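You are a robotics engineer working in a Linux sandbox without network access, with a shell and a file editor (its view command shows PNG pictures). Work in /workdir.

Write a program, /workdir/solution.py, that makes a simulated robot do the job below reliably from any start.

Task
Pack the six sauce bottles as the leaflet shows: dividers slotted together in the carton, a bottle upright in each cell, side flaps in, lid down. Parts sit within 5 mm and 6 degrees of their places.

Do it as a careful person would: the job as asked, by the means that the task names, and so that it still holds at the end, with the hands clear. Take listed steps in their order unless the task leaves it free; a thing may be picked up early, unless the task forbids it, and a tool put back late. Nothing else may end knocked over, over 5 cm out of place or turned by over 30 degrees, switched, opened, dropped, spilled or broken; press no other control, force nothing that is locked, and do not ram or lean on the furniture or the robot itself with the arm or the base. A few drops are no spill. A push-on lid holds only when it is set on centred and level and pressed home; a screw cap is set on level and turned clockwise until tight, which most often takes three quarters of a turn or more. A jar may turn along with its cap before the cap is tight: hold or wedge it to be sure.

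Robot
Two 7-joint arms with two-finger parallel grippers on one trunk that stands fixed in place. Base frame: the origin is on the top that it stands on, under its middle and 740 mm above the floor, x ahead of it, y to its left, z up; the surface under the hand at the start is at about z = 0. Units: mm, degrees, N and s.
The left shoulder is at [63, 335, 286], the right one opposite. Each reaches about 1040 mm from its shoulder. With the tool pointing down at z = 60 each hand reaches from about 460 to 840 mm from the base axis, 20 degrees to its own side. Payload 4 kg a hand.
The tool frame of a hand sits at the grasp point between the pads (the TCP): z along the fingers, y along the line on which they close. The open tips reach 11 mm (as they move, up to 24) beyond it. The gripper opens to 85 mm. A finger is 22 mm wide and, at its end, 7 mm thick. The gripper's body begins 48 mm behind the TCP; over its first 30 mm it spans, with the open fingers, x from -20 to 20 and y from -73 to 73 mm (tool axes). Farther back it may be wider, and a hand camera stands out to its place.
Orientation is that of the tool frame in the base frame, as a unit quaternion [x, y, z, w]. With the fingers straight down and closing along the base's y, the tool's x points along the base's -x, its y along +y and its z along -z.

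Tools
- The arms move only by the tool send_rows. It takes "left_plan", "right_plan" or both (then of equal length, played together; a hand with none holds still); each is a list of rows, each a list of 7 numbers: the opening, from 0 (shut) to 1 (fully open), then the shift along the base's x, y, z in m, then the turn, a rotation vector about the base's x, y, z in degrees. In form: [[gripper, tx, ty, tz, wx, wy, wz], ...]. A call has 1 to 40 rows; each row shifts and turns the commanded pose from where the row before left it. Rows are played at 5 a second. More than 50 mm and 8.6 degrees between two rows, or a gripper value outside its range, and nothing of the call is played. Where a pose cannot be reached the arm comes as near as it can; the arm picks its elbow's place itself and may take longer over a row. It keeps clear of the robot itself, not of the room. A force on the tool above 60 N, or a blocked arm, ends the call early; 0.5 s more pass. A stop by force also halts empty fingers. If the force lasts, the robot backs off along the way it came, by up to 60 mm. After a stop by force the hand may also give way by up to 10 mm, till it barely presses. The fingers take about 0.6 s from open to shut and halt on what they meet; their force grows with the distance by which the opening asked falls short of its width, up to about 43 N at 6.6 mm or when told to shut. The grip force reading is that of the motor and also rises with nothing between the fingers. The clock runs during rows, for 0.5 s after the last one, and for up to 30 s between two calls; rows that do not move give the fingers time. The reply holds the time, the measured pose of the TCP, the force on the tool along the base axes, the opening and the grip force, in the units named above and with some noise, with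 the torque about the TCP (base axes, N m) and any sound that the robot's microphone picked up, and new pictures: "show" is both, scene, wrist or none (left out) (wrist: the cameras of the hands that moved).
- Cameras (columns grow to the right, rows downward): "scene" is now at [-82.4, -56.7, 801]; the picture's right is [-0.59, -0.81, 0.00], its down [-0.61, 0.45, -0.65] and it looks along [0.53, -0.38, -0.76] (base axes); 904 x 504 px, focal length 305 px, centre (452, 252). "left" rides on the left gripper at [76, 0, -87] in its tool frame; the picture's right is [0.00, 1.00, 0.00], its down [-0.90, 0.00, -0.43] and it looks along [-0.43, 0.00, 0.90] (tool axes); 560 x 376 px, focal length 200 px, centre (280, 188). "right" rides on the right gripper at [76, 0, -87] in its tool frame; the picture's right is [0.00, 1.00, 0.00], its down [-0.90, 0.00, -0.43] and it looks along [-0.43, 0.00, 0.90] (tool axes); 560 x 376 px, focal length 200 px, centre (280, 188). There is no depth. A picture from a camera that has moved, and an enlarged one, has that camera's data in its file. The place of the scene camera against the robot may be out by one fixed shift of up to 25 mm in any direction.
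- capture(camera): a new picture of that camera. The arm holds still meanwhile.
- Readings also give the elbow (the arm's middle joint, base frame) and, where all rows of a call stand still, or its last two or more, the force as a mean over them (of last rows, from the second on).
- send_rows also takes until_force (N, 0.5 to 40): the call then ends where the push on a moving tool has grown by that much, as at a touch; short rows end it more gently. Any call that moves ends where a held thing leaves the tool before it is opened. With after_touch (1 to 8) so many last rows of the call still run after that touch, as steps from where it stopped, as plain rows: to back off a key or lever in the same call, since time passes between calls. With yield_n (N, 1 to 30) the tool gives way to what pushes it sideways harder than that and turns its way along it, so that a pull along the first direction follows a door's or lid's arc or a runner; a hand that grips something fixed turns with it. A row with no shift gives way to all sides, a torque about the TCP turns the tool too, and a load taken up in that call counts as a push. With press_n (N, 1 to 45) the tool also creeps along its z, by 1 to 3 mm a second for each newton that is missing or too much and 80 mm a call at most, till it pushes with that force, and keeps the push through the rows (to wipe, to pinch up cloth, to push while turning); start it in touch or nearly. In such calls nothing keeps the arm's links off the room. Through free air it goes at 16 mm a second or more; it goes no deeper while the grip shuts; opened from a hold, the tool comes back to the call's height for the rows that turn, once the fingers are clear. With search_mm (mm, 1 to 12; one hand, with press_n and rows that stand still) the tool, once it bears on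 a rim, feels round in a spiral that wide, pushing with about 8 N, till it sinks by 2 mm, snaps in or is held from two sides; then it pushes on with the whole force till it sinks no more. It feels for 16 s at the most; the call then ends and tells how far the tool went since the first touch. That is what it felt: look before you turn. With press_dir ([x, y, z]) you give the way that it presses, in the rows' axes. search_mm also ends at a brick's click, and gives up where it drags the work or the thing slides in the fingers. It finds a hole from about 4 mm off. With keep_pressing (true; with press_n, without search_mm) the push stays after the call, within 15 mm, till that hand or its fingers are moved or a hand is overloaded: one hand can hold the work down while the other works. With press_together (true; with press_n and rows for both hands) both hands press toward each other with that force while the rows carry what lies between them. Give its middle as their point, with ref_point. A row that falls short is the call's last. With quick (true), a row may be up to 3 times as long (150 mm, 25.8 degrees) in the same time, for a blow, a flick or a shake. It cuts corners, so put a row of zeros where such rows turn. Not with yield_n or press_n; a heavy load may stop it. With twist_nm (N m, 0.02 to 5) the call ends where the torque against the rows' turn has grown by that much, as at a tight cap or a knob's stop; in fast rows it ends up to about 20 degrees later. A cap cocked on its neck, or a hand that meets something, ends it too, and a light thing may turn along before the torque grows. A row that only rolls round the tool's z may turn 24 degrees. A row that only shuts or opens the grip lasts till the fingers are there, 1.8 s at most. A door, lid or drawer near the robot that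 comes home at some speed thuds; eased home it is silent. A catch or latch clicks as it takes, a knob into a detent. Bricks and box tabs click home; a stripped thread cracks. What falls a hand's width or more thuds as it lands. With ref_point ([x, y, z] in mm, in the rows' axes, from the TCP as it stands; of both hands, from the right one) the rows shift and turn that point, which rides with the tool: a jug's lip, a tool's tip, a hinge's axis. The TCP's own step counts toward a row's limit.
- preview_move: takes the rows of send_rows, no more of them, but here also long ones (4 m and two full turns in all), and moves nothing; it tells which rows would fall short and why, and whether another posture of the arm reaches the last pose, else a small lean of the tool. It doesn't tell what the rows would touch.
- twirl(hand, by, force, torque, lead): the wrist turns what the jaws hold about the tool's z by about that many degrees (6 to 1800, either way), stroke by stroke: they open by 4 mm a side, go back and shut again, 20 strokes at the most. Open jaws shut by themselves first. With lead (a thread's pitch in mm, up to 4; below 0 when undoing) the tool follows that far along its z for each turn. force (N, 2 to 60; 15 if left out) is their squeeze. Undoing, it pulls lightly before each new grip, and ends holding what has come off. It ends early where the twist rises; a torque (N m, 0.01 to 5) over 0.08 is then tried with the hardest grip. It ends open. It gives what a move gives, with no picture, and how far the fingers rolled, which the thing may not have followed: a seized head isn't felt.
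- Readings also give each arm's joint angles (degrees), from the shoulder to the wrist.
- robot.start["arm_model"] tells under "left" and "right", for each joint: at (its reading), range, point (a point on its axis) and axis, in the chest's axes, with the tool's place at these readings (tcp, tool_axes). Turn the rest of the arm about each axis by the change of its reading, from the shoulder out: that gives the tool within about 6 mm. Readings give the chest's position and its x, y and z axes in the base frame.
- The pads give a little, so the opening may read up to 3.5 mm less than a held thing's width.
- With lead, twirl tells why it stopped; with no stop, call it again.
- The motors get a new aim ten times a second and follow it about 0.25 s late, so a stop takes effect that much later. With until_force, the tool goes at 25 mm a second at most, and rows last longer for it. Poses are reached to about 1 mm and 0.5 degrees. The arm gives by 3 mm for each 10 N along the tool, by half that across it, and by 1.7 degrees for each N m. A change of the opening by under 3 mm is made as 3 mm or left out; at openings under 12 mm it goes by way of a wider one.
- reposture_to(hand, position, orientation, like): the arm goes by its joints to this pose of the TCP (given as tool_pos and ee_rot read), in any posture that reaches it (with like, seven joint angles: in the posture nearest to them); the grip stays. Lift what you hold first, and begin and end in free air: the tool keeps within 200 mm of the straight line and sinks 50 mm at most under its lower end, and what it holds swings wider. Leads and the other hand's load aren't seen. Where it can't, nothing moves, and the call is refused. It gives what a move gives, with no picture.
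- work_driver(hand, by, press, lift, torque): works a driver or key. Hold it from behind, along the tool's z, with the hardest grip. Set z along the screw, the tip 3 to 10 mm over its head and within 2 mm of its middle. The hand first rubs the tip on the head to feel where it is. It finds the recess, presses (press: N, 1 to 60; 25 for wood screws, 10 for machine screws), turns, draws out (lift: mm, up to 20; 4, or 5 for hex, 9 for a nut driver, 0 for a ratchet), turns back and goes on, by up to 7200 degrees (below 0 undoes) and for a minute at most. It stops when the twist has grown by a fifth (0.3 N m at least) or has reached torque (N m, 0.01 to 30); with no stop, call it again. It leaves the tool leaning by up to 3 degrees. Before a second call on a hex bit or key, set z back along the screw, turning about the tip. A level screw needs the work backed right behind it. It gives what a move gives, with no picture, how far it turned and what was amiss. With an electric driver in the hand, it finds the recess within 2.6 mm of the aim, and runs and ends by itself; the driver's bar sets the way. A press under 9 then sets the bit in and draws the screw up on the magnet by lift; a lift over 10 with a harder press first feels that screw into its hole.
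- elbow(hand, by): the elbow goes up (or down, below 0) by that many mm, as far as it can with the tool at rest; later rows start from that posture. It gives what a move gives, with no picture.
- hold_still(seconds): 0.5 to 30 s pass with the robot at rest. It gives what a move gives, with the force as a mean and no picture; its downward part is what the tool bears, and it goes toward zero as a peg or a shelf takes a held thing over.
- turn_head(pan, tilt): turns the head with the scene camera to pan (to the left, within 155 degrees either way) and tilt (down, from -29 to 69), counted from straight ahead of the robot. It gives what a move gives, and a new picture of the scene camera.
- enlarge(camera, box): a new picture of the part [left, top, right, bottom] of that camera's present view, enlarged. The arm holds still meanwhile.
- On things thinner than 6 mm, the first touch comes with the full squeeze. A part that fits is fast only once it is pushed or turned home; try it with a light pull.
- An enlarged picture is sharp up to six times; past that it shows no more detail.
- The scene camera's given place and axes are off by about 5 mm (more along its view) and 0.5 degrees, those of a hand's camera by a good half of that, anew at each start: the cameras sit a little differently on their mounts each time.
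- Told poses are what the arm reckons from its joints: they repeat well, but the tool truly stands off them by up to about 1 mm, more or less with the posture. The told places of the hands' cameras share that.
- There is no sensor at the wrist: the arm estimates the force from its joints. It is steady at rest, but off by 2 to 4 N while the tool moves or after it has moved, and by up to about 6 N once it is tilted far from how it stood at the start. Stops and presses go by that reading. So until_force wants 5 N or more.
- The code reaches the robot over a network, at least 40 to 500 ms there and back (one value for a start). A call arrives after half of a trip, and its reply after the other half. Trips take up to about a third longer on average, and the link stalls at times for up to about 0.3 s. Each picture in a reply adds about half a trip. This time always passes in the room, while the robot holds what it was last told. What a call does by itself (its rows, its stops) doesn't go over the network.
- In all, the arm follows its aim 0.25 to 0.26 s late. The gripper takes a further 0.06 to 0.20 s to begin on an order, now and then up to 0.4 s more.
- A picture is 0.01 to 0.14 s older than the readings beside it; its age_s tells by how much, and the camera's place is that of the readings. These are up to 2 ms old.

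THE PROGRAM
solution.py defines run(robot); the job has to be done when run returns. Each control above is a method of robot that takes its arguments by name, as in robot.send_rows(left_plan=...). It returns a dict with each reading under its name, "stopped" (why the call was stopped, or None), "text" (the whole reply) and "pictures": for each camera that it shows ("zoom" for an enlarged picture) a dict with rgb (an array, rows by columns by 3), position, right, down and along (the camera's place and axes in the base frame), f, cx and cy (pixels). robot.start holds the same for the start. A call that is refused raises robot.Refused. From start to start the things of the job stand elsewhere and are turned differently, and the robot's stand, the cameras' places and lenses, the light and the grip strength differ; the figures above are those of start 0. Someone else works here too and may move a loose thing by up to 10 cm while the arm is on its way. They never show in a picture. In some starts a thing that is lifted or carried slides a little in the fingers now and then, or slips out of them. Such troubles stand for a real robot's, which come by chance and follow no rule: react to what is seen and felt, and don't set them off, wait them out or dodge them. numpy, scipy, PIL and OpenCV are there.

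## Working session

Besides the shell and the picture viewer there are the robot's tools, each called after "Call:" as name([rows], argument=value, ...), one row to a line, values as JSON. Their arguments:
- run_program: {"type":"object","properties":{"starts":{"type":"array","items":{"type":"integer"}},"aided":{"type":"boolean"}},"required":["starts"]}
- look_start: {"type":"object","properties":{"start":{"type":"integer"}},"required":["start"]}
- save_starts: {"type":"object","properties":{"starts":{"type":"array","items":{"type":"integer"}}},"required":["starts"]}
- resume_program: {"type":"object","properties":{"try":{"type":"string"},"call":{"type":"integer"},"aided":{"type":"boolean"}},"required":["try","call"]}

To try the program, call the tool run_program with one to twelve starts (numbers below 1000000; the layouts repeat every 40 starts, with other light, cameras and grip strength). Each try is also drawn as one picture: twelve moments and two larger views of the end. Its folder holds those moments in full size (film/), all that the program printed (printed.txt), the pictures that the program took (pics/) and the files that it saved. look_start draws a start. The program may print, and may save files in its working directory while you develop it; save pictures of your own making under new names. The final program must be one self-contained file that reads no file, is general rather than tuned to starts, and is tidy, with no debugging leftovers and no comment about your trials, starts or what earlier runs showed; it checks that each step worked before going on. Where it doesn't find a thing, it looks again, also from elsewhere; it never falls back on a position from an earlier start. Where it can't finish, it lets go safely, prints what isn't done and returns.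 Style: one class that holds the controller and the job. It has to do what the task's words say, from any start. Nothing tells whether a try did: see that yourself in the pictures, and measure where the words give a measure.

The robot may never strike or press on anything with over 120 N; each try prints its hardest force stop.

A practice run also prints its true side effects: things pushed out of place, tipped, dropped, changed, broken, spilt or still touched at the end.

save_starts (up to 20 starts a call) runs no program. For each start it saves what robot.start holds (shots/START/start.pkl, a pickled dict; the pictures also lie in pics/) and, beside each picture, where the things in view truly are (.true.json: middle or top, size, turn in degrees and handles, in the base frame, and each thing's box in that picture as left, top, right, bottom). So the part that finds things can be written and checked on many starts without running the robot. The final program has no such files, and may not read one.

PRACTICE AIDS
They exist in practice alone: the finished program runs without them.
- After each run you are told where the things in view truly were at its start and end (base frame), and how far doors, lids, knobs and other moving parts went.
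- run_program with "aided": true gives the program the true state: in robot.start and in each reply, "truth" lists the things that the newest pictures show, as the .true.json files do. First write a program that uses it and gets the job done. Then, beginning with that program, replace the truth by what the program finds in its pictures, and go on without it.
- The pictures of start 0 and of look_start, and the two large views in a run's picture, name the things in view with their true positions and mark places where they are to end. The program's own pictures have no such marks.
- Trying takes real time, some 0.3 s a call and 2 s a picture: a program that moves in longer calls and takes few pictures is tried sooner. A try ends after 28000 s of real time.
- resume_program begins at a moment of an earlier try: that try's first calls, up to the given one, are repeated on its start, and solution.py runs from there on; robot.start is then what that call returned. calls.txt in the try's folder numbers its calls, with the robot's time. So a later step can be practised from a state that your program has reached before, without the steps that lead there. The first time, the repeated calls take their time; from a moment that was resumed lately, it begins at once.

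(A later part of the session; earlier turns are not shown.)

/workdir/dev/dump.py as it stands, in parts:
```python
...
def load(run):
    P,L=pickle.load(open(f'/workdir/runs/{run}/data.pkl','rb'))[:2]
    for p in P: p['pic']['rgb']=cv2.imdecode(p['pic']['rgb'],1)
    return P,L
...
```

Call:
run_program(starts=[201,202,204,206,211,212,213,214,215,218], aided=true)

```text
start 201: the program ran to its end; ended at 1134 s after 452 calls; force stops 0; side effects: none; picture: runs/028_start201/film.png
truly, at the start (base frame, mm): bottle carton middle [331.0, -538.0, 57.0], turned 69.0 degrees; long divider middle [382.0, -814.0, 50.0], turned 176.0 degrees; short divider middle [385.0, -769.0, 50.0], turned 176.0 degrees; short divider middle [389.0, -724.0, 50.0], turned 176.0 degrees; sauce bottle middle [516.0, -466.0, 52.0], turned 151.0 degrees; sauce bottle middle [493.0, -296.0, 52.0], turned 61.0 degrees; sauce bottle middle [194.0, -582.0, 52.0], turned -8.0 degrees; sauce bottle middle [213.0, -148.0, 52.0], turned -172.0 degrees; sauce bottle middle [475.0, -188.0, 52.0], turned -112.0 degrees; sauce bottle middle [340.0, -331.0, 52.0], turned 166.0 degrees; bottle carton lid middle [256.0, -510.0, 169.0], turned to 112.0 degrees (shut 0.0, open 170.0); bottle carton first side flap middle [297.0, -630.0, 132.0], turned to 118.0 degrees (shut 0.0, open 170.0); leaflet middle [47.0, -687.0, 133.0], turned 91.0 degrees; bottle carton second side flap middle [366.0, -447.0, 132.0], turned to 118.0 degrees (shut 0.0, open 170.0); orange t-shirt middle [340.0, 86.0, 28.0], its own corners (two of the hem, then the upper outer ends) [[403.0, 68.0, 2.0], [374.0, 155.0, 2.0], [344.0, 182.0, 1.0], [384.0, 4.0, 1.0]], the middle of its top edge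 [240.0, 107.0, 2.0], 20% lying open; divider rest middle [385.0, -769.0, 12.0], turned 86.0 degrees
truly, at the end (base frame, mm): bottle carton middle [339.0, -543.0, 57.0], turned 69.0 degrees; short divider middle [329.0, -570.0, 45.0], turned 159.0 degrees; short divider middle [350.0, -516.0, 45.0], turned 159.0 degrees; sauce bottle middle [334.0, -480.0, 55.0], turned 9.0 degrees; sauce bottle middle [366.0, -554.0, 55.0], turned 40.0 degrees; sauce bottle middle [345.0, -611.0, 55.0], turned -105.0 degrees; sauce bottle middle [293.0, -587.0, 55.0], turned -116.0 degrees; sauce bottle middle [387.0, -499.0, 55.0], turned 93.0 degrees; bottle carton lid middle [333.0, -541.0, 142.0], turned to 27.0 degrees (shut 0.0, open 170.0); bottle carton second side flap middle [363.0, -483.0, 113.0], turned to 2.5 degrees (shut 0.0, open 170.0); bottle carton first side flap middle [316.0, -603.0, 113.0], turned to 2.5 degrees (shut 0.0, open 170.0)
truly, parts that move: bottle carton lid turns from 0 (shut) to 170 (open) degrees: 112 at the start, -0 to 112.3 on the way, 27 at the end; bottle carton first side flap turns from 0 (shut) to 170 (open) degrees: 118 at the start, -0 to 118 on the way, 2.5 at the end; bottle carton second side flap turns from 0 (shut) to 170 (open) degrees: 118 at the start, 0.2 to 118 on the way, 2.5 at the end
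Setback: let go
Setback: let go
Packed. The lid was pressed flat; its crease has sprung back by 26 degrees.

start 202: the program ran to its end; ended at 1388 s after 564 calls; force stops 0; side effects: none; picture: runs/028_start202/film.png
truly, at the start (base frame, mm): bottle carton middle [309.0, -532.0, 57.0], turned 79.0 degrees; long divider middle [227.0, -778.0, 50.0], turned 172.0 degrees; short divider middle [234.0, -733.0, 50.0], turned 172.0 degrees; short divider middle [240.0, -688.0, 50.0], turned 172.0 degrees; sauce bottle middle [428.0, -362.0, 52.0], turned -29.0 degrees; sauce bottle middle [358.0, -175.0, 52.0], turned 59.0 degrees; sauce bottle middle [494.0, -270.0, 52.0], turned -58.0 degrees; sauce bottle middle [159.0, -273.0, 52.0], turned 34.0 degrees; sauce bottle middle [329.0, -347.0, 52.0], turned -178.0 degrees; sauce bottle middle [240.0, -266.0, 52.0], turned 149.0 degrees; leaflet middle [22.0, -629.0, 133.0], turned 92.0 degrees; bottle carton lid middle [230.0, -516.0, 169.0], turned to 112.0 degrees (shut 0.0, open 170.0); bottle carton first side flap middle [290.0, -627.0, 132.0], turned to 118.0 degrees (shut 0.0, open 170.0); divider rest middle [234.0, -733.0, 12.0], turned 82.0 degrees; orange t-shirt middle [290.0, 136.0, 28.0], its own corners (two of the hem, then the upper outer ends) [[353.0, 118.0, 2.0], [324.0, 205.0, 2.0], [294.0, 232.0, 1.0], [334.0, 54.0, 1.0]], the middle of its top edge [190.0, 157.0, 2.0], 20% lying open; bottle carton second side flap middle [328.0, -436.0, 132.0], turned to 118.0 degrees (shut 0.0, open 170.0)
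truly, at the end (base frame, mm): bottle carton middle [309.0, -532.0, 57.0], turned 78.0 degrees; sauce bottle middle [325.0, -593.0, 55.0], turned -161.0 degrees; sauce bottle middle [336.0, -538.0, 55.0], turned 17.0 degrees; sauce bottle middle [292.0, -469.0, 55.0], turned 92.0 degrees; sauce bottle middle [352.0, -483.0, 55.0], turned 110.0 degrees; sauce bottle middle [269.0, -583.0, 55.0], turned -73.0 degrees; bottle carton lid middle [306.0, -531.0, 132.0], turned to 16.3 degrees (shut 0.0, open 170.0); bottle carton second side flap middle [322.0, -469.0, 113.0], turned to 1.7 degrees (shut 0.0, open 170.0); bottle carton first side flap middle [295.0, -595.0, 113.0], turned to 1.7 degrees (shut 0.0, open 170.0)
truly, parts that move: bottle carton lid turns from 0 (shut) to 170 (open) degrees: 112 at the start, -0 to 145.3 on the way, 16.3 at the end; bottle carton first side flap turns from 0 (shut) to 170 (open) degrees: 118 at the start, 0.1 to 118 on the way, 1.7 at the end; bottle carton second side flap turns from 0 (shut) to 170 (open) degrees: 118 at the start, 0.4 to 118 on the way, 1.7 at the end
Setback: let go
Setback: let go
Setback: the fingers met something above a part
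Setback: the fingers met something above a part
Setback: the fingers met something above a part
Packed. The lid was pressed flat; its crease has sprung back by 15 degrees.

start 204: the program ran to its end; ended at 1663 s after 697 calls; force stops 0; side effects: none; picture: runs/028_start204/film.png
truly, at the start (base frame, mm): bottle carton middle [315.0, -416.0, 57.0], turned 99.0 degrees; long divider middle [435.0, -739.0, 50.0], turned -165.0 degrees; short divider middle [423.0, -696.0, 50.0], turned -165.0 degrees; short divider middle [411.0, -652.0, 50.0], turned -165.0 degrees; sauce bottle middle [367.0, -237.0, 52.0], turned 16.0 degrees; sauce bottle middle [444.0, -303.0, 52.0], turned 113.0 degrees; sauce bottle middle [272.0, -90.0, 52.0], turned 54.0 degrees; sauce bottle middle [496.0, -482.0, 52.0], turned 162.0 degrees; sauce bottle middle [437.0, -391.0, 52.0], turned -112.0 degrees; sauce bottle middle [217.0, -265.0, 52.0], turned 114.0 degrees; bottle carton first side flap middle [331.0, -512.0, 132.0], turned to 118.0 degrees (shut 0.0, open 170.0); divider rest middle [423.0, -696.0, 12.0], turned 105.0 degrees; bottle carton lid middle [237.0, -428.0, 169.0], turned to 112.0 degrees (shut 0.0, open 170.0); bottle carton second side flap middle [300.0, -319.0, 132.0], turned to 118.0 degrees (shut 0.0, open 170.0); orange t-shirt middle [290.0, 136.0, 28.0], its own corners (two of the hem, then the upper outer ends) [[353.0, 118.0, 2.0], [324.0, 205.0, 2.0], [294.0, 232.0, 1.0], [334.0, 54.0, 1.0]], the middle of its top edge [190.0, 157.0, 2.0], 20% lying open
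truly, at the end (base frame, mm): bottle carton middle [320.0, -416.0, 57.0], turned 98.0 degrees; short divider middle [324.0, -446.0, 45.0], turned -171.0 degrees; short divider middle [316.0, -387.0, 45.0], turned -172.0 degrees; sauce bottle middle [343.0, -355.0, 55.0], turned -52.0 degrees; sauce bottle middle [358.0, -469.0, 55.0], turned 1.0 degrees; sauce bottle middle [299.0, -476.0, 55.0], turned 123.0 degrees; sauce bottle middle [282.0, -363.0, 55.0], turned -30.0 degrees; sauce bottle middle [349.0, -414.0, 55.0], turned -86.0 degrees; sauce bottle middle [290.0, -422.0, 55.0], turned 112.0 degrees; bottle carton lid middle [314.0, -416.0, 141.0], turned to 26.3 degrees (shut 0.0, open 170.0); bottle carton first side flap middle [328.0, -480.0, 113.0], turned to 2.5 degrees (shut 0.0, open 170.0); bottle carton second side flap middle [311.0, -352.0, 113.0], turned to 2.5 degrees (shut 0.0, open 170.0)
truly, parts that move: bottle carton first side flap turns from 0 (shut) to 170 (open) degrees: 118 at the start, 0.5 to 118 on the way, 2.5 at the end; bottle carton lid turns from 0 (shut) to 170 (open) degrees: 112 at the start, -0 to 112.3 on the way, 26.3 at the end; bottle carton second side flap turns from 0 (shut) to 170 (open) degrees: 118 at the start, 0.1 to 129.5 on the way, 2.5 at the end
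Setback: let go
Setback: let go
Setback: a fallen bottle is not where it was
Setback: a fallen bottle is not where it was
Setback: the fingers met something above a part
Packed. The lid was pressed flat; its crease has sprung back by 25 degrees.

start 206: the program ran to its end; ended at 962 s after 406 calls; force stops 0; side effects: none; picture: runs/028_start206/film.png
truly, at the start (base frame, mm): bottle carton middle [388.0, -383.0, 57.0], turned -100.0 degrees; long divider middle [430.0, -637.0, 50.0], turned 149.0 degrees; short divider middle [453.0, -599.0, 50.0], turned 149.0 degrees; short divider middle [476.0, -560.0, 50.0], turned 149.0 degrees; sauce bottle middle [438.0, -219.0, 52.0], turned 153.0 degrees; sauce bottle middle [170.0, -269.0, 52.0], turned 145.0 degrees; sauce bottle middle [520.0, -301.0, 52.0], turned 138.0 degrees; sauce bottle middle [345.0, -174.0, 52.0], turned -17.0 degrees; sauce bottle middle [291.0, -578.0, 52.0], turned -110.0 degrees; sauce bottle middle [277.0, -73.0, 52.0], turned -73.0 degrees; bottle carton lid middle [467.0, -397.0, 169.0], turned to 112.0 degrees (shut 0.0, open 170.0); bottle carton second side flap middle [371.0, -479.0, 132.0], turned to 118.0 degrees (shut 0.0, open 170.0); bottle carton first side flap middle [405.0, -287.0, 132.0], turned to 118.0 degrees (shut 0.0, open 170.0); divider rest middle [453.0, -599.0, 12.0], turned 59.0 degrees; orange t-shirt middle [340.0, 186.0, 28.0], its own corners (two of the hem, then the upper outer ends) [[403.0, 168.0, 2.0], [374.0, 255.0, 2.0], [344.0, 282.0, 1.0], [384.0, 104.0, 1.0]], the middle of its top edge [240.0, 207.0, 2.0], 20% lying open
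truly, at the end (base frame, mm): bottle carton middle [394.0, -374.0, 57.0], turned -98.0 degrees; long divider middle [394.0, -374.0, 45.0], turned -98.0 degrees; short divider middle [398.0, -346.0, 45.0], turned -175.0 degrees; short divider middle [390.0, -403.0, 45.0], turned -27.0 degrees; sauce bottle middle [438.0, -219.0, 52.0], turned 153.0 degrees; sauce bottle middle [421.0, -382.0, 55.0], turned -92.0 degrees; sauce bottle middle [520.0, -301.0, 52.0], turned 138.0 degrees; sauce bottle middle [404.0, -344.0, 110.0], turned -12.0 degrees; sauce bottle middle [291.0, -578.0, 52.0], turned -110.0 degrees; sauce bottle middle [277.0, -73.0, 52.0], turned -73.0 degrees; bottle carton lid middle [495.0, -389.0, 154.0], turned to 138.2 degrees (shut 0.0, open 170.0); bottle carton second side flap middle [380.0, -471.0, 132.0], turned to 118.1 degrees (shut 0.0, open 170.0); bottle carton first side flap middle [409.0, -274.0, 130.0], turned to 129.6 degrees (shut 0.0, open 170.0)
truly, parts that move: bottle carton lid turns from 0 (shut) to 170 (open) degrees: 112 at the start, 112 to 155.6 on the way, 138.2 at the end; bottle carton second side flap turns from 0 (shut) to 170 (open) degrees: 118 at the start, 118 to 118.1 on the way, 118.1 at the end; bottle carton first side flap turns from 0 (shut) to 170 (open) degrees: 118 at the start, 118 to 146.7 on the way, 129.6 at the end
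Setback: let go
Setback: a fallen bottle is not where it was
Setback: the fingers met something above a part
Setback: the fingers missed a part
Setback: the fingers missed a part
Setback: stopped in row 5 (right hand): the arm was blocked; the commanded pose is now the measured one
Setback: the arm finds no way to its next place
Not done: bottle 2, bottle 3, bottle 4, bottle 5, bottle 6, centring the bottles, first side flap, second side flap, lid

start 211: the program ran to its end; ended at 864 s after 396 calls; force stops 0; side effects: none; picture: runs/028_start211/film.png
truly, at the start (base frame, mm): bottle carton middle [310.0, -325.0, 57.0], turned 84.0 degrees; long divider middle [427.0, -594.0, 50.0], turned 179.0 degrees; short divider middle [428.0, -549.0, 50.0], turned 179.0 degrees; short divider middle [429.0, -504.0, 50.0], turned 179.0 degrees; sauce bottle middle [493.0, -80.0, 52.0], turned -62.0 degrees; sauce bottle middle [458.0, -355.0, 52.0], turned 38.0 degrees; sauce bottle middle [242.0, -488.0, 52.0], turned 127.0 degrees; sauce bottle middle [244.0, 46.0, 52.0], turned -42.0 degrees; sauce bottle middle [489.0, -268.0, 52.0], turned 112.0 degrees; sauce bottle middle [51.0, -183.0, 52.0], turned 161.0 degrees; bottle carton first side flap middle [300.0, -422.0, 132.0], turned to 118.0 degrees (shut 0.0, open 170.0); bottle carton second side flap middle [320.0, -228.0, 132.0], turned to 118.0 degrees (shut 0.0, open 170.0); divider rest middle [428.0, -549.0, 12.0], turned 89.0 degrees; bottle carton lid middle [230.0, -317.0, 169.0], turned to 112.0 degrees (shut 0.0, open 170.0); leaflet middle [68.0, -627.0, 133.0], turned 91.0 degrees; orange t-shirt middle [290.0, 236.0, 28.0], its own corners (two of the hem, then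 the upper outer ends) [[353.0, 218.0, 2.0], [324.0, 305.0, 2.0], [294.0, 332.0, 1.0], [334.0, 154.0, 1.0]], the middle of its top edge [190.0, 257.0, 2.0], 20% lying open
truly, at the end (base frame, mm): bottle carton middle [318.0, -326.0, 57.0], turned 83.0 degrees; long divider middle [318.0, -326.0, 45.0], turned -97.0 degrees; short divider middle [314.0, -356.0, 45.0], turned 174.0 degrees; short divider middle [322.0, -297.0, 45.0], turned 173.0 degrees; sauce bottle middle [296.0, -265.0, 55.0], turned 112.0 degrees; sauce bottle middle [339.0, -389.0, 55.0], turned 61.0 degrees; sauce bottle middle [347.0, -330.0, 55.0], turned -128.0 degrees; sauce bottle middle [355.0, -270.0, 55.0], turned -167.0 degrees; sauce bottle middle [282.0, -380.0, 55.0], turned -124.0 degrees; bottle carton lid middle [311.0, -326.0, 142.0], turned to 27.1 degrees (shut 0.0, open 170.0); bottle carton first side flap middle [310.0, -390.0, 113.0], turned to 2.5 degrees (shut 0.0, open 170.0); bottle carton second side flap middle [326.0, -262.0, 113.0], turned to 2.5 degrees (shut 0.0, open 170.0)
truly, parts that move: bottle carton first side flap turns from 0 (shut) to 170 (open) degrees: 118 at the start, 0.5 to 118 on the way, 2.5 at the end; bottle carton second side flap turns from 0 (shut) to 170 (open) degrees: 118 at the start, 0.5 to 118.8 on the way, 2.5 at the end; bottle carton lid turns from 0 (shut) to 170 (open) degrees: 112 at the start, -0 to 112.2 on the way, 27.1 at the end
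Setback: let go
Setback: let go
Packed. The lid was pressed flat; its crease has sprung back by 26 degrees.

start 212: the program ran to its end; ended at 1204 s after 551 calls; force stops 0; side effects: none; picture: runs/028_start212/film.png
truly, at the start (base frame, mm): bottle carton middle [255.0, -555.0, 57.0], turned 90.0 degrees; long divider middle [295.0, -817.0, 50.0], turned 167.0 degrees; short divider middle [306.0, -773.0, 50.0], turned 167.0 degrees; short divider middle [316.0, -729.0, 50.0], turned 167.0 degrees; sauce bottle middle [345.0, -309.0, 52.0], turned 175.0 degrees; sauce bottle middle [485.0, -436.0, 52.0], turned -124.0 degrees; sauce bottle middle [373.0, -141.0, 52.0], turned 86.0 degrees; sauce bottle middle [47.0, -225.0, 52.0], turned 3.0 degrees; sauce bottle middle [262.0, -299.0, 52.0], turned -15.0 degrees; sauce bottle middle [247.0, -392.0, 52.0], turned 155.0 degrees; bottle carton lid middle [175.0, -555.0, 169.0], turned to 112.0 degrees (shut 0.0, open 170.0); bottle carton first side flap middle [254.0, -653.0, 132.0], turned to 118.0 degrees (shut 0.0, open 170.0); bottle carton second side flap middle [255.0, -458.0, 132.0], turned to 118.0 degrees (shut 0.0, open 170.0); leaflet middle [-16.0, -663.0, 133.0], turned 91.0 degrees; divider rest middle [306.0, -773.0, 12.0], turned 77.0 degrees; orange t-shirt middle [290.0, 136.0, 28.0], its own corners (two of the hem, then the upper outer ends) [[353.0, 118.0, 2.0], [324.0, 205.0, 2.0], [294.0, 232.0, 1.0], [334.0, 54.0, 1.0]], the middle of its top edge [190.0, 157.0, 2.0], 20% lying open
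truly, at the end (base frame, mm): bottle carton middle [259.0, -556.0, 57.0], turned 90.0 degrees; long divider middle [259.0, -556.0, 45.0], turned 90.0 degrees; short divider middle [260.0, -585.0, 45.0], turned -179.0 degrees; sauce bottle middle [289.0, -557.0, 55.0], turned 130.0 degrees; sauce bottle middle [230.0, -613.0, 55.0], turned -168.0 degrees; sauce bottle middle [290.0, -614.0, 55.0], turned -60.0 degrees; bottle carton lid middle [253.0, -556.0, 141.0], turned to 26.4 degrees (shut 0.0, open 170.0); bottle carton second side flap middle [259.0, -492.0, 113.0], turned to 2.5 degrees (shut 0.0, open 170.0); bottle carton first side flap middle [260.0, -621.0, 113.0], turned to 2.5 degrees (shut 0.0, open 170.0)
truly, parts that move: bottle carton lid turns from 0 (shut) to 170 (open) degrees: 112 at the start, -0 to 116.3 on the way, 26.4 at the end; bottle carton first side flap turns from 0 (shut) to 170 (open) degrees: 118 at the start, 0.5 to 118 on the way, 2.5 at the end; bottle carton second side flap turns from 0 (shut) to 170 (open) degrees: 118 at the start, 0.5 to 122.4 on the way, 2.5 at the end
Setback: a part slipped out of the fingers
Setback: let go
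Setback: let go
Packed. The lid was pressed flat; its crease has sprung back by 25 degrees.

start 213: the program ran to its end; ended at 1152 s after 497 calls; force stops 0; side effects: none; picture: runs/028_start213/film.png
truly, at the start (base frame, mm): bottle carton middle [389.0, -528.0, 57.0], turned 84.0 degrees; long divider middle [391.0, -760.0, 50.0], turned -156.0 degrees; short divider middle [373.0, -719.0, 50.0], turned -156.0 degrees; short divider middle [356.0, -678.0, 50.0], turned -156.0 degrees; sauce bottle middle [520.0, -579.0, 52.0], turned 151.0 degrees; sauce bottle middle [539.0, -342.0, 52.0], turned 150.0 degrees; sauce bottle middle [285.0, -269.0, 52.0], turned -59.0 degrees; sauce bottle middle [403.0, -257.0, 52.0], turned 175.0 degrees; sauce bottle middle [540.0, -191.0, 52.0], turned -72.0 degrees; sauce bottle middle [175.0, -365.0, 52.0], turned -74.0 degrees; bottle carton lid middle [310.0, -521.0, 169.0], turned to 112.0 degrees (shut 0.0, open 170.0); bottle carton second side flap middle [398.0, -431.0, 132.0], turned to 118.0 degrees (shut 0.0, open 170.0); bottle carton first side flap middle [380.0, -625.0, 132.0], turned to 118.0 degrees (shut 0.0, open 170.0); orange t-shirt middle [340.0, 86.0, 28.0], its own corners (two of the hem, then the upper outer ends) [[403.0, 68.0, 2.0], [374.0, 155.0, 2.0], [344.0, 182.0, 1.0], [384.0, 4.0, 1.0]], the middle of its top edge [240.0, 107.0, 2.0], 20% lying open; divider rest middle [373.0, -719.0, 12.0], turned 114.0 degrees; leaflet middle [120.0, -713.0, 133.0], turned 77.0 degrees
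truly, at the end (base frame, mm): bottle carton middle [398.0, -533.0, 57.0], turned 84.0 degrees; short divider middle [394.0, -563.0, 45.0], turned -5.0 degrees; sauce bottle middle [363.0, -589.0, 55.0], turned 115.0 degrees; sauce bottle middle [420.0, -596.0, 55.0], turned -155.0 degrees; sauce bottle middle [432.0, -478.0, 55.0], turned -128.0 degrees; sauce bottle middle [425.0, -535.0, 55.0], turned 152.0 degrees; sauce bottle middle [375.0, -473.0, 55.0], turned -33.0 degrees; bottle carton lid middle [391.0, -532.0, 142.0], turned to 27.1 degrees (shut 0.0, open 170.0); bottle carton second side flap middle [404.0, -469.0, 113.0], turned to 2.5 degrees (shut 0.0, open 170.0); bottle carton first side flap middle [391.0, -597.0, 113.0], turned to 2.5 degrees (shut 0.0, open 170.0)
truly, parts that move: bottle carton lid turns from 0 (shut) to 170 (open) degrees: 112 at the start, -0 to 112.3 on the way, 27.1 at the end; bottle carton second side flap turns from 0 (shut) to 170 (open) degrees: 118 at the start, 0.3 to 118 on the way, 2.5 at the end; bottle carton first side flap turns from 0 (shut) to 170 (open) degrees: 118 at the start, 0.1 to 119.4 on the way, 2.5 at the end
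Setback: a part slipped out of the fingers
Setback: let go
Setback: let go
Setback: a part slipped out of the fingers
Packed. The lid was pressed flat; its crease has sprung back by 26 degrees.

start 214: the program ran to its end; ended at 1125 s after 503 calls; force stops 0; side effects: none; picture: runs/028_start214/film.png
truly, at the start (base frame, mm): bottle carton middle [424.0, -394.0, 57.0], turned 155.0 degrees; long divider middle [479.0, -640.0, 50.0], turned 169.0 degrees; short divider middle [487.0, -596.0, 50.0], turned 169.0 degrees; short divider middle [495.0, -552.0, 50.0], turned 169.0 degrees; sauce bottle middle [235.0, -27.0, 52.0], turned -93.0 degrees; sauce bottle middle [351.0, -54.0, 52.0], turned -126.0 degrees; sauce bottle middle [502.0, -246.0, 52.0], turned 11.0 degrees; sauce bottle middle [505.0, -73.0, 52.0], turned -5.0 degrees; sauce bottle middle [172.0, -257.0, 52.0], turned 100.0 degrees; sauce bottle middle [339.0, -227.0, 52.0], turned 6.0 degrees; bottle carton lid middle [391.0, -467.0, 169.0], turned to 112.0 degrees (shut 0.0, open 170.0); bottle carton first side flap middle [513.0, -435.0, 132.0], turned to 118.0 degrees (shut 0.0, open 170.0); divider rest middle [487.0, -596.0, 12.0], turned 79.0 degrees; bottle carton second side flap middle [336.0, -353.0, 132.0], turned to 118.0 degrees (shut 0.0, open 170.0)
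truly, at the end (base frame, mm): bottle carton middle [428.0, -390.0, 57.0], turned 155.0 degrees; long divider middle [427.0, -391.0, 45.0], turned 155.0 degrees; short divider middle [454.0, -403.0, 45.0], turned -115.0 degrees; short divider middle [401.0, -379.0, 45.0], turned -114.0 degrees; sauce bottle middle [494.0, -390.0, 55.0], turned 153.0 degrees; sauce bottle middle [388.0, -339.0, 55.0], turned -166.0 degrees; sauce bottle middle [439.0, -364.0, 55.0], turned 13.0 degrees; sauce bottle middle [470.0, -442.0, 55.0], turned -68.0 degrees; sauce bottle middle [363.0, -393.0, 55.0], turned 88.0 degrees; bottle carton lid middle [425.0, -396.0, 142.0], turned to 27.1 degrees (shut 0.0, open 170.0); bottle carton first side flap middle [486.0, -417.0, 113.0], turned to 2.5 degrees (shut 0.0, open 170.0); bottle carton second side flap middle [369.0, -363.0, 113.0], turned to 2.5 degrees (shut 0.0, open 170.0)
truly, parts that move: bottle carton lid turns from 0 (shut) to 170 (open) degrees: 112 at the start, -0 to 112.3 on the way, 27.1 at the end; bottle carton first side flap turns from 0 (shut) to 170 (open) degrees: 118 at the start, -0 to 119 on the way, 2.5 at the end; bottle carton second side flap turns from 0 (shut) to 170 (open) degrees: 118 at the start, 0.5 to 118 on the way, 2.5 at the end
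Setback: a part slipped out of the fingers
Setback: let go
Setback: let go
Packed. The lid was pressed flat; its crease has sprung back by 25 degrees.

start 215: the program ran to its end; ended at 2199 s after 858 calls; force stops 0; side effects: sauce was dropped, not set down; sauce was dropped, not set down; picture: runs/028_start215/film.png
truly, at the start (base frame, mm): bottle carton middle [446.0, -320.0, 57.0], turned 55.0 degrees; long divider middle [660.0, -426.0, 50.0], turned -149.0 degrees; short divider middle [636.0, -387.0, 50.0], turned -149.0 degrees; short divider middle [613.0, -348.0, 50.0], turned -149.0 degrees; sauce bottle middle [211.0, -265.0, 52.0], turned -109.0 degrees; sauce bottle middle [410.0, -108.0, 52.0], turned -178.0 degrees; sauce bottle middle [206.0, 123.0, 52.0], turned 94.0 degrees; sauce bottle middle [301.0, 31.0, 52.0], turned 140.0 degrees; sauce bottle middle [158.0, 4.0, 52.0], turned -118.0 degrees; sauce bottle middle [162.0, -137.0, 52.0], turned 103.0 degrees; bottle carton first side flap middle [391.0, -400.0, 132.0], turned to 118.0 degrees (shut 0.0, open 170.0); leaflet middle [406.0, -632.0, 133.0], turned 144.0 degrees; bottle carton second side flap middle [502.0, -240.0, 132.0], turned to 118.0 degrees (shut 0.0, open 170.0); bottle carton lid middle [380.0, -274.0, 169.0], turned to 112.0 degrees (shut 0.0, open 170.0); divider rest middle [636.0, -387.0, 12.0], turned 121.0 degrees
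truly, at the end (base frame, mm): bottle carton middle [450.0, -323.0, 57.0], turned 54.0 degrees; long divider middle [450.0, -322.0, 45.0], turned -126.0 degrees; short divider middle [433.0, -346.0, 45.0], turned 144.0 degrees; short divider middle [467.0, -299.0, 45.0], turned 143.0 degrees; sauce bottle middle [427.0, -305.0, 55.0], turned -149.0 degrees; sauce bottle middle [473.0, -338.0, 55.0], turned 87.0 degrees; sauce bottle middle [507.0, -294.0, 55.0], turned 166.0 degrees; bottle carton lid middle [448.0, -321.0, 132.0], turned to 16.2 degrees (shut 0.0, open 170.0); bottle carton first side flap middle [412.0, -375.0, 113.0], turned to 1.7 degrees (shut 0.0, open 170.0); bottle carton second side flap middle [487.0, -270.0, 113.0], turned to 1.7 degrees (shut 0.0, open 170.0)
truly, parts that move: bottle carton first side flap turns from 0 (shut) to 170 (open) degrees: 118 at the start, 0.5 to 118 on the way, 1.7 at the end; bottle carton second side flap turns from 0 (shut) to 170 (open) degrees: 118 at the start, 0.5 to 118.1 on the way, 1.7 at the end; bottle carton lid turns from 0 (shut) to 170 (open) degrees: 112 at the start, -0 to 123.6 on the way, 16.2 at the end
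Setback: let go
Setback: a part slipped out of the fingers
Setback: let go
Setback: a part slipped out of the fingers
Setback: a fallen bottle is not where it was
Setback: a fallen bottle is not where it was
Setback: a part slipped out of the fingers
Setback: a part slipped out of the fingers
Setback: the fingers met something above a part
Packed. The lid was pressed flat; its crease has sprung back by 16 degrees.

start 218: the program ran to its end; ended at 1260 s after 526 calls; force stops 0; side effects: none; picture: runs/028_start218/film.png
truly, at the start (base frame, mm): bottle carton middle [282.0, -130.0, 57.0], turned 73.0 degrees; long divider middle [270.0, -392.0, 50.0], turned -155.0 degrees; short divider middle [251.0, -352.0, 50.0], turned -155.0 degrees; short divider middle [232.0, -311.0, 50.0], turned -155.0 degrees; sauce bottle middle [74.0, 217.0, 52.0], turned -5.0 degrees; sauce bottle middle [339.0, 138.0, 52.0], turned -120.0 degrees; sauce bottle middle [204.0, 286.0, 52.0], turned -53.0 degrees; sauce bottle middle [245.0, 24.0, 52.0], turned -61.0 degrees; sauce bottle middle [135.0, -49.0, 52.0], turned -86.0 degrees; sauce bottle middle [192.0, 143.0, 52.0], turned -35.0 degrees; bottle carton first side flap middle [253.0, -223.0, 132.0], turned to 118.0 degrees (shut 0.0, open 170.0); bottle carton second side flap middle [311.0, -37.0, 132.0], turned to 118.0 degrees (shut 0.0, open 170.0); bottle carton lid middle [206.0, -107.0, 169.0], turned to 112.0 degrees (shut 0.0, open 170.0); divider rest middle [251.0, -352.0, 12.0], turned 115.0 degrees
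truly, at the end (base frame, mm): bottle carton middle [272.0, -131.0, 57.0], turned 70.0 degrees; long divider middle [273.0, -131.0, 45.0], turned 70.0 degrees; short divider middle [263.0, -159.0, 45.0], turned 161.0 degrees; short divider middle [283.0, -103.0, 45.0], turned 143.0 degrees; sauce bottle middle [232.0, -160.0, 113.0], turned -63.0 degrees; sauce bottle middle [297.0, -144.0, 55.0], turned -154.0 degrees; sauce bottle middle [204.0, 286.0, 52.0], turned -53.0 degrees; sauce bottle middle [280.0, -195.0, 55.0], turned -90.0 degrees; sauce bottle middle [247.0, -107.0, 58.0], turned 151.0 degrees; sauce bottle middle [320.0, -87.0, 55.0], turned -11.0 degrees
truly, parts that move: bottle carton first side flap turns from 0 (shut) to 170 (open) degrees: 118 at the start, 118 to 147.9 on the way, 147.7 at the end; bottle carton second side flap turns from 0 (shut) to 170 (open) degrees: 118 at the start, 118 to 118 on the way, 118 at the end; bottle carton lid turns from 0 (shut) to 170 (open) degrees: 112 at the start, 112 to 153.1 on the way, 141.1 at the end
Setback: let go
Setback: let go
Setback: a fallen bottle is not where it was
Setback: the fingers missed a part
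Setback: a part slipped out of the fingers
Setback: the fingers missed a part
Setback: the fingers missed a part
Setback: the fingers missed a part
Not done: bottle 5, bottle 6, centring the bottles, first side flap, second side flap, lid
```

```bash
cd /workdir; for s in 215 202; do echo == $s; cut -c1-190 runs/028_start$s/log.txt | grep -v "search\|hover\|w 3 \|see_carton\|w 26.4 room [0-9]* tilt -\?[0-3]\?[0-9]$"; done; python3 dev/fin.py 028
```

```text
== 215
29 p8 83.6 SURVEY cerr [0.5 1.1 0.5] bottles [[212, -264], [162, -136], [409, -106], [157, 6], [206, 122], [299, 32]] 0  []
105 p27 248.9 feel 3.8 [-0.3  0.2] inhand [ 0.7  0.1 -3.9] tilt 0
138 p34 308.4 DROP [ 242.3 -206.3  358.1]
138 p34 308.4 set down [ 242.3 -206.3  358.1] [-0.8 -1.5 -9.9] inhand [-1.1 -1.1  0.1] tilt 1
139 p34 308.4 !! send_rows  thud  [242.5, -206.5, 358.3] [40.5, -6.0, 1.1, 103.5, 4.0, 91.6, 20.4]
139 p34 310.3 TROUBLE let go
166 p43 376.4 SURVEY cerr [-0.   1.   0.6] bottles [[300, 31], [408, -106], [157, 5], [205, 122]] 1 FALLEN [([287.0, -240.0, 22.0], [0.82, -0.55, 0.14])]
181 p47 411.4 SLIP seen 3 6 inhand [ 1.4 -0.4  2. ] tilt 0
215 p55 474.5 !! send_rows stopped in row 4 (right hand): the held thing left the tool; the comma None  [301.5, 31.1, 143.9] [55.7, 27.5, -0.6, 103.3, 0.5, 48.8, 3.0]
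215 p55 476.3 TROUBLE a part slipped out of the fingers
243 p64 543.2 SURVEY cerr [0.7 0.5 0.3] bottles [[301, 30], [206, 122]] 3 FALLEN [([288.0, -239.0, 20.0], [0.82, -0.55, 0.17])]
275 p71 619.5 DROP [ 385.9 -327.3  357.5]
275 p71 619.5 set down [ 385.9 -327.3  357.5] [-4.6 -0.7 -8.8] inhand [ 0.3  0.  -3.5] tilt 0
276 p71 621.4 TROUBLE let go
330 p89 768.2 SURVEY cerr [ 0.1  0.6 -0. ] bottles [] 4 FALLEN [([407.0, -366.0, 85.0], [-0.5, 0.36, 0.79]), ([286.0, -239.0, 25.0], [0.82, -0.55, 0.14])]
342 p93 814.6 low support a fallen bottle 1.15
342 p93 814.6 RESCUE [ 381.6 -346.8  124.7] [-5.2  3.3  7.9] like 1.15 err [-0.6 -1.2  1.3] merit 8.2 rank 28.6 toolz [ 1.3 -0.6 -9.9] cpu 2
355 p94 850.9 set down [304.5  28.1 104.8] [-3.9  3.1 -8.7] inhand [ 0.8 -0.1  0.3] tilt 2
368 p96 869.6 !! send_rows stopped in row 6 (right hand): the held thing left the tool; the comma thud  [301.5, 28.3, 358.2] [41.4, 15.5, -0.7, 82.1, -19.5, 83.7, -84.7]
368 p96 871.4 TROUBLE a part slipped out of the fingers
422 p114 1023.6 SURVEY cerr [-0.   0.7 -0.1] bottles [[307, 39]] 4 FALLEN [([284.0, -233.0, 33.0], [0.81, -0.59, 0.03])]
455 p123 1111.7 low support a fallen bottle 1.05
455 p123 1111.7 TROUBLE a fallen bottle is not where it was
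482 p132 1176.1 SURVEY cerr [-0.3  0.6 -0.1] bottles [] 5 FALLEN [([288.0, -239.0, 21.0], [0.82, -0.55, 0.17])]
494 p136 1219.5 low support a fallen bottle 1.09
494 p136 1219.5 TROUBLE a fallen bottle is not where it was
521 p145 1284.2 SURVEY cerr [-0.2  0.8 -0. ] bottles [] 5 FALLEN [([286.0, -235.0, 27.0], [0.8, -0.58, 0.1])]
533 p149 1327.7 low support a fallen bottle 1.11
533 p149 1327.7 RESCUE [ 327.4 -269.6   33.9] [ 8.1 -5.9  0.7] like 1.11 err [-2.4 -0.4 -9.9] merit -2.1 rank -3.9 toolz [-4.1 -6.5 -6.4] cpu 2
536 p149 1337.2 TAKE [ 285.4 -239.1] w 47.0 room -0 tilt -90
546 p150 1361.5 feel 15.6 [0.4 0.3] inhand [-16.6  -0.1  -2.4] tilt 90
546 p150 1361.5 set down [305.   40.9  53. ] [ -0.   -0.1 -10. ] inhand [-16.6  -0.1  -2.4] tilt 90
561 p154 1399.5 RESCUE [298.5  31.1  26.1] [-4.7 -8.8  0.7] like 1.26 err [ 1.5  0.9 -3.1] merit 7.9 rank 27.0 toolz [ 0.7  4.6 -8.9] cpu 2
564 p154 1420.8 TAKE [322.9  76.9] w 47.0 room 10 tilt 60
575 p155 1455.0 feel 3.5 [-0.   0.5] inhand [ 2.   0.3 -2.5] tilt 3
575 p155 1455.0 set down [308.5  24.6  51.1] [-6.6  5.5 -5. ] inhand [ 2.   0.3 -2.5] tilt 3
609 p164 1530.9 hinges [ 445.1 -318.5   54.1  113.   118.1  118.2] err [0.1 0.5 0.1 0.2 0.1 0.1]
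609 p164 1530.9 OFFSETS 0.5(0.5) 2.5(0.6) 1.6(1.1) 4.6(3.6) 1.6(2.0) 1.4(1.8) {(0, 29), (0, -29)}
617 p165 1553.6 !! send_rows stopped in row 4 (right hand): the held thing left the tool; the comma None  [423.8, -301.5, 146.6] [-0.7, 25.0, 0.0, 108.3, -7.1, 55.0, -30.8]
617 p165 1555.3 TROUBLE a part slipped out of the fingers
645 p174 1624.5 hinges [ 444.9 -318.7   54.   113.5  118.2  119.1] err [-0.1  0.3 -0.   0.6  0.2  1. ]
645 p174 1624.5 SURVEY cerr [-0.1  0.3 -0. ] bottles [] 6  []
655 p178 1662.0 hinges [ 444.8 -318.8   54.   113.4  117.8  119.1] err [-0.2  0.2 -0.   0.5 -0.2  1. ]
655 p178 1662.0 OFFSETS 0.7(0.5) 2.5(0.7) 2.7(2.5) 4.6(3.7) 1.4(1.9) 1.1(1.8) {(0, 29), (0, -29)}
663 p179 1685.8 !! send_rows stopped in row 4 (right hand): the held thing left the tool; the comma None  [421.2, -300.7, 146.9] [5.8, 19.8, 1.8, 115.9, -0.8, 44.3, -39.7]
663 p179 1687.4 TROUBLE a part slipped out of the fingers
691 p188 1757.3 hinges [ 444.9 -318.8   54.   113.5  117.9  119.7] err [-0.1  0.2  0.   0.5 -0.1  1.6]
691 p188 1757.3 SURVEY cerr [-0.1  0.2  0. ] bottles [] 6  []
701 p192 1795.0 hinges [ 444.8 -318.8   54.   113.6  117.9  119.7] err [-0.2  0.2  0.   0.6 -0.1  1.6]
701 p192 1795.0 OFFSETS 0.7(0.5) 1.0(0.6) 3.0(2.7) 4.6(3.6) 1.8(2.0) 1.8(1.8) {(0, 29), (0, -29)}
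720 p195 1843.1 feel 23.8 [0.3 0.3]
721 p195 1844.3 TROUBLE the fingers met something above a part
749 p204 1911.7 hinges [ 444.9 -318.7   54.   113.5  118.1  118.7] err [-0.1  0.3  0.   0.4  0.1  0.6]
749 p204 1911.7 SURVEY cerr [-0.1  0.3  0. ] bottles [] 6  []
759 p208 1949.2 hinges [ 444.9 -318.8   54.1  113.4  117.8  119.2] err [-0.1  0.2  0.1  0.3 -0.2  1.1]
759 p208 1949.2 OFFSETS 1.0(0.5) 1.0(0.6) 1.6(1.1) 4.6(3.6) 1.4(2.0) 1.1(1.8) {(0, -29)}
782 p214 2007.8 hinges [ 445.  -318.7   54.   113.6  117.8  119.1] err [ 0.   0.3  0.   0.5 -0.2  1. ]
782 p214 2007.8 OFFSETS 0.5(0.5) 1.0(0.6) 2.5(1.1) 4.3(3.6) 1.6(2.0) 1.8(1.1) 
794 p216 2042.0 hinges [ 444.9 -318.6   54.   113.7   34.3  118.7] err [-0.1  0.4  0.   0.5 -2.2  0.6]
806 p218 2072.6 hinges [ 444.4 -318.2   54.1  113.4   33.4   33.2] err [-0.6  0.8  0.1  0.2 -3.1 -3.1]
847 p219 2147.0 feel 8.1 [0.2 0.7]
856 p221 2191.7 hinges [ 449.4 -322.    54.7   15.8    3.     3. ] err [-0.6  1.   0.7 -0.4  1.3  1.3]
858 p221 2199.3 END rt 2734 cpu 296
== 202
29 p8 83.4 SURVEY cerr [-0.8 -0.5 -0.2] bottles [[160, -273], [329, -348], [240, -267], [427, -363], [358, -175], [492, -271]] 0  []
144 p36 322.5 DROP [ 249.  -292.6  359.4]
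144 p36 322.5 set down [ 249.  -292.6  359.4] [-1.7 -0.4 -9.8] inhand [0.  0.2 0.1] tilt 1
145 p36 322.5 !! send_rows  thud  [249.0, -292.2, 359.4] [14.2, -8.9, 2.1, 105.8, 0.7, 93.3, 2.8]
145 p36 324.4 TROUBLE let go
172 p45 390.4 SURVEY cerr [-0.6 -0.7  0. ] bottles [[329, -348], [427, -363], [357, -175], [492, -270]] 1 FALLEN [([239.0, -272.0, 20.0], [-0.28, 0.96, 0.07])]
244 p62 537.7 DROP [ 256.2 -474.1  358.5]
244 p62 537.7 set down [ 256.2 -474.1  358.5] [-2.4  3.9 -8.9] inhand [ 0.5 -0.   0.7] tilt 0
245 p62 539.6 TROUBLE let go
272 p71 604.2 SURVEY cerr [-0.5 -0.2 -0.3] bottles [] 5 FALLEN [([240.0, -272.0, 20.0], [-0.28, 0.96, 0.07])]
284 p75 648.0 RESCUE [ 225.4 -222.7   26.1] [-2.7  9.6  0.7] like 1.63 err [ 0.6 -1.3 -2.1] merit 8.4 rank 28.8 toolz [ 1.8 -6.3 -7.5] cpu 2
287 p75 660.7 TAKE [ 239.7 -272.6] w 47.0 room 15 tilt 45
298 p76 688.8 feel 3.3 [0.6 0.6] inhand [ 2.6 -0.7 -2.4] tilt 4
298 p76 688.8 set down [ 352.4 -167.8   53. ] [ 3.6 -6.2 -7. ] inhand [ 2.6 -0.7 -2.4] tilt 4
331 p85 767.4 hinges [ 306.5 -532.5   76.6  145.5  116.8  117.9] err [-0.5 -0.5 -0.4  0.2 -1.2 -0.1]
331 p85 767.4 OFFSETS 2.1(1.7) 4.9(5.3) 1.0(0.8) 2.0(1.2) 3.4(3.7) 1.1(0.3) 
337 p86 786.0 feel 20.4 [ 0.8 -0. ]
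338 p86 787.2 TROUBLE the fingers met something above a part
366 p95 853.5 hinges [ 306.  -532.1   77.   132.2  117.2  117.4] err [-1.  -1.1 -0.  -0.1 -0.8  0.3]
366 p95 853.5 SURVEY cerr [-1.  -1.1 -0. ] bottles [] 6  []
376 p99 890.8 hinges [ 305.9 -532.1   77.   132.   117.1  117.5] err [-1.1 -1.1 -0.  -0.3 -0.9  0.4]
376 p99 890.8 OFFSETS 1.6(1.7) 4.9(5.5) 1.0(1.8) 1.5(1.1) 3.2(3.3) 1.1(1.3) 
382 p100 909.9 feel 21.3 [-0.3 -0.6]
383 p100 911.1 TROUBLE the fingers met something above a part
411 p109 978.5 hinges [ 305.2 -531.5   77.5  132.9  116.9  117.6] err [-0.8 -0.5 -0.5 -0.  -1.1  0.5]
411 p109 978.5 SURVEY cerr [-0.8 -0.5 -0.5] bottles [] 6  []
421 p113 1015.9 hinges [ 305.1 -531.6   77.5  132.9  116.8  117.6] err [-0.9 -0.6 -0.5 -0.  -1.2  0.5]
421 p113 1015.9 OFFSETS 2.1(2.0) 4.9(6.1) 1.0(1.7) 2.0(1.9) 3.2(2.5) 1.0(1.3) 
427 p114 1034.8 feel 21.2 [ 1. -0.]
428 p114 1035.9 TROUBLE the fingers met something above a part
456 p123 1103.1 hinges [ 305.1 -531.5   77.5  139.3  117.1  117.5] err [-0.9 -0.5 -0.5  0.2 -0.9  0.4]
456 p123 1103.1 SURVEY cerr [-0.9 -0.5 -0.5] bottles [] 6  []
466 p127 1140.4 hinges [ 305.  -531.6   77.5  139.5  117.2  117.6] err [-1.  -0.6 -0.5  0.4 -0.8  0.5]
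466 p127 1140.4 OFFSETS 2.1(2.0) 4.9(6.1) 1.0(1.7) 2.0(1.9) 3.2(2.5) 1.0(1.3) 
488 p133 1194.2 hinges [ 304.9 -531.2   77.6  132.6  116.8  116.5] err [-1.1 -0.2 -0.4 -0.1 -1.2  0.6]
488 p133 1194.2 OFFSETS 2.1(0.9) 0.5(1.2) 1.0(1.8) 2.1(1.9) 3.2(2.6) 1.0(1.3) 
494 p134 1214.0 !! send_rows  thud  [300.9, -593.1, 137.9] [-46.6, 20.2, 1.7, 117.6, -1.1, 42.1, -53.4]
500 p135 1233.0 hinges [ 305.1 -531.6   77.6  133.3   31.8  116.4] err [-0.9 -0.6 -0.4  0.6 -4.3  0.4]
506 p136 1246.6 !! send_rows  thud  [328.5, -473.6, 138.3] [-36.4, 15.2, -9.7, 126.2, 4.2, 38.8, -79.0]
512 p137 1266.6 hinges [ 304.7 -531.8   77.6  133.2   26.7   32.7] err [-1.3 -0.8 -0.4  0.5 -9.4 -3.5]
553 p138 1336.5 !! send_rows stopped in row 14 (right hand): the force on the tool changed by as mu thud  [363.9, -545.1, 139.6] [-40.1, 22.0, -6.2, 114.4, 3.5, 43.8, -70.7]
553 p138 1340.0 feel 8.6 [0.3 0.2]
562 p140 1380.0 hinges [ 307.5 -532.7   77.6   14.9    3.     3. ] err [-1.5 -0.7 -0.4 -1.4  1.3  1.3]
564 p140 1387.5 END rt 1880 cpu 164
028_start201 L 0/0>0 S0 0/0>0 S1 1/0>0 2.2>1.9 1.6>2.0 1.8>2.1 3.5>3.5 0.4>0.3 1.2>0.6
028_start202 L 1/0>0 S0 2/0>0 S1 1/0>6 1.3>0.5 5.9>0.7 0.6>1.6 0.6>1.8 1.5>3.1 1.0>1.4
028_start204 L 1/0>0 S0 1/1>1 S1 0/0>0 1.6>1.5 1.9>1.3 0.3>2.3 2.3>1.3 2.0>2.4 1.5>2.1
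028_start206 L 1/0>0 S0 2/0>13 S1 1/0>-22 2.1>3.4
028_start211 L 0/0>0 S0 1/1>1 S1 1/0>0 1.0>0.2 0.9>0.3 0.9>0.5 1.5>2.0 2.3>2.3 1.3>0.5
028_start212 L 1/0>1 S0 1/1>1 S1 1/0>6 2.0>1.0 0.5>2.0 1.4>2.0 1.0>2.0 3.1>3.2 0.5>1.4
028_start213 L 1/0>1 S0 1/0>1 S1 1/-1>-1 3.4>1.4 1.7>0.7 2.2>2.2 1.5>2.4 0.4>1.0 2.1>2.1
028_start214 L 1/0>0 S0 1/0>0 S1 1/0>1 1.7>2.1 1.5>1.2 3.3>2.3 1.4>2.1 1.5>0.4 1.3>1.3
028_start215 L 1/0>0 S0 0/2>0 S1 1/1>-1 1.0>0.6 0.6>1.9 1.6>1.1 4.7>4.7 1.4>1.0 2.1>2.1
028_start218 L 1/0>0 S0 0/1>1 S1 1/0>-17 1.8>14.1 1.2>0.7 0.8>1.1 0.7>3.8
```

```bash
cd /workdir/dev && cat > t.py <<'E'
import pickle,numpy as np
for run in ('215','202','204','211'):
    P,L=pickle.load(open(f'/workdir/runs/028_start{run}/data.pkl','rb'))
    h=[i for i,(n,k,r) in enumerate(L) if n=='hold_still']
    o=[]
    for i in list(range(h[-2]+8,h[-1]-4,4))+list(range(h[-1]-4,len(L))):
        n,k,r=L[i]; T={t['name']:t for t in r.get('truth',[])}
        if 't' in r: o.append('%.0f:%s/%s/%s'%(r['t']-L[h[-1]][2]['t'],*[T.get('bottle carton '+q,{}).get('now') for q in('lid','first side flap','second side flap')]))
    print(run,*o); print('   force',L[h[-1]][2]['right_wrist_force'],L[h[-1]-1][2]['stopped'])
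    if run=='215':
        for i in range(1,len(L)):
            n,k,r=L[i]; p=L[i-1][2]
            if n=='send_rows' and p.get('right_gripper_force',0)>5 and p['right_width']>20 and r['right_gripper_force']<3:
                f=lambda r:min([t for t in r['truth'] if t['name']=='sauce bottle'],key=lambda t:np.linalg.norm(np.subtract(t['centre'],p['right_tool_pos'])[:2]))
                print('   release',i,p['right_tool_pos'],f(p)['centre'],f(p)['tilt'],'->',f(r)['centre'],r.get('heard'))
E
python3 t.py
```

```text
215 -80:87.8/36.5/36.3 -75:84.5/36.4/36.1 -71:84.0/35.4/35.2 -66:83.5/33.6/33.5 -54:82.3/27.9/27.9 -42:80.0/20.5/20.5 -38:75.8/15.3/15.3 -33:69.5/9.7/9.7 -29:68.7/9.1/9.1 -28:63.0/8.4/8.4 -24:4.5/0.8/0.8 -21:-0.0/0.5/0.5 0:-0.0/0.5/0.5 7:16.2/1.7/1.7 9:16.2/1.7/1.7 15:16.2/1.7/1.7 16:16.2/1.7/1.7 23:16.2/1.7/1.7 24:16.2/1.7/1.7 30:16.2/1.7/1.7 32:16.2/1.7/1.7
   force [0.1, 1.7, 0.8] stopped in row 15 (right hand): the force on the tool changed by as much as was asked; the commanded pose now lies on the row's line, as far along as the tool got
   release 125 [425.7, -299.7, 111.8] [420.0, -299.0, 55.0] 0 -> [420.0, -299.0, 55.0] None
   release 139 [242.3, -206.3, 358.1] [242.0, -210.0, 301.0] 1 -> [325.0, -270.0, 24.0] thud
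   release 184 [430.4, -381.1, 116.9] [432.0, -380.0, 56.0] 2 -> [436.0, -380.0, 55.0] None
   release 204 [467.1, -335.8, 111.9] [466.0, -335.0, 55.0] 0 -> [466.0, -334.0, 55.0] None
   release 261 [500.5, -288.5, 112.1] [500.0, -290.0, 55.0] 0 -> [502.0, -290.0, 55.0] None
   release 276 [385.9, -327.3, 357.5] [381.0, -328.0, 299.0] 0 -> [381.0, -348.0, 126.0] None
   release 356 [304.5, 28.1, 104.8] [299.0, 32.0, 52.0] 2 -> [298.0, 32.0, 52.0] None
   release 441 [392.3, -347.9, 110.5] [387.0, -349.0, 55.0] 0 -> [387.0, -349.0, 55.0] None
   release 547 [305.0, 40.9, 53.0] [300.0, 32.0, 23.0] 90 -> [300.0, 32.0, 23.0] None
   release 576 [308.5, 24.6, 51.1] [298.0, 33.0, 53.0] 3 -> [300.0, 31.0, 52.0] None
   release 597 [456.1, -260.9, 111.1] [455.0, -255.0, 55.0] 0 -> [455.0, -255.0, 55.0] None
   release 712 [423.0, -302.0, 112.4] [422.0, -301.0, 55.0] 0 -> [422.0, -301.0, 55.0] None
   release 770 [467.9, -336.2, 112.3] [468.0, -336.0, 55.0] 1 -> [468.0, -335.0, 55.0] None
202 -78:88.5/36.1/36.2 -74:84.8/36.1/36.2 -69:83.9/35.1/35.2 -63:83.3/32.5/32.5 -51:82.0/26.7/26.7 -41:79.5/20.3/20.3 -37:75.1/14.5/14.5 -32:69.4/9.6/9.6 -29:68.1/9.0/9.0 -27:56.8/5.8/5.8 -24:4.1/0.8/0.8 -21:-0.0/0.5/0.5 0:-0.0/0.5/0.5 7:16.3/1.7/1.7 9:16.3/1.7/1.7 10:16.3/1.7/1.7 12:16.3/1.7/1.7 18:16.3/1.7/1.7 19:16.3/1.7/1.7 26:16.3/1.7/1.7 27:16.3/1.7/1.7
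   force [0.4, -0.7, 2.2] stopped in row 14 (right hand): the force on the tool changed by as much as was asked; the commanded pose now lies on the row's line, as far along as the tool got
204 -76:88.5/36.9/34.1 -72:84.7/36.8/34.1 -67:83.9/35.6/33.4 -61:83.2/32.6/31.3 -50:81.7/26.1/25.8 -40:79.2/19.5/19.3 -36:75.0/14.2/14.1 -32:69.7/9.7/9.7 -28:68.3/9.1/9.1 -27:63.1/8.4/8.4 -24:4.5/0.8/0.8 -21:-0.0/0.5/0.5 0:-0.0/0.5/0.5 7:26.3/2.5/2.5 8:26.3/2.5/2.5 10:26.3/2.5/2.5 11:26.3/2.5/2.5 18:26.3/2.5/2.5 19:26.3/2.5/2.5 25:26.3/2.5/2.5 26:26.3/2.5/2.5
   force [0.3, 2.4, 2.4] stopped in row 14 (right hand): the force on the tool changed by as much as was asked; the commanded pose now lies on the row's line, as far along as the tool got
211 -72:88.0/36.7/36.8 -68:84.6/36.6/36.7 -64:84.0/35.6/35.7 -60:83.5/33.9/34.0 -48:82.2/27.9/27.9 -39:79.8/21.4/21.5 -35:75.5/15.6/15.6 -31:68.5/9.4/9.4 -28:69.4/9.3/9.3 -27:57.7/6.0/6.0 -24:4.1/0.8/0.8 -21:-0.0/0.5/0.5 0:-0.0/0.5/0.5 7:27.1/2.5/2.5 8:27.1/2.5/2.5 16:27.1/2.5/2.5 17:27.1/2.5/2.5 23:27.1/2.5/2.5 25:27.1/2.5/2.5 31:27.1/2.5/2.5 32:27.1/2.5/2.5
   force [0.5, -0.2, 3.4] stopped in row 14 (right hand): the force on the tool changed by as much as was asked; the commanded pose now lies on the row's line, as far along as the tool got
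```

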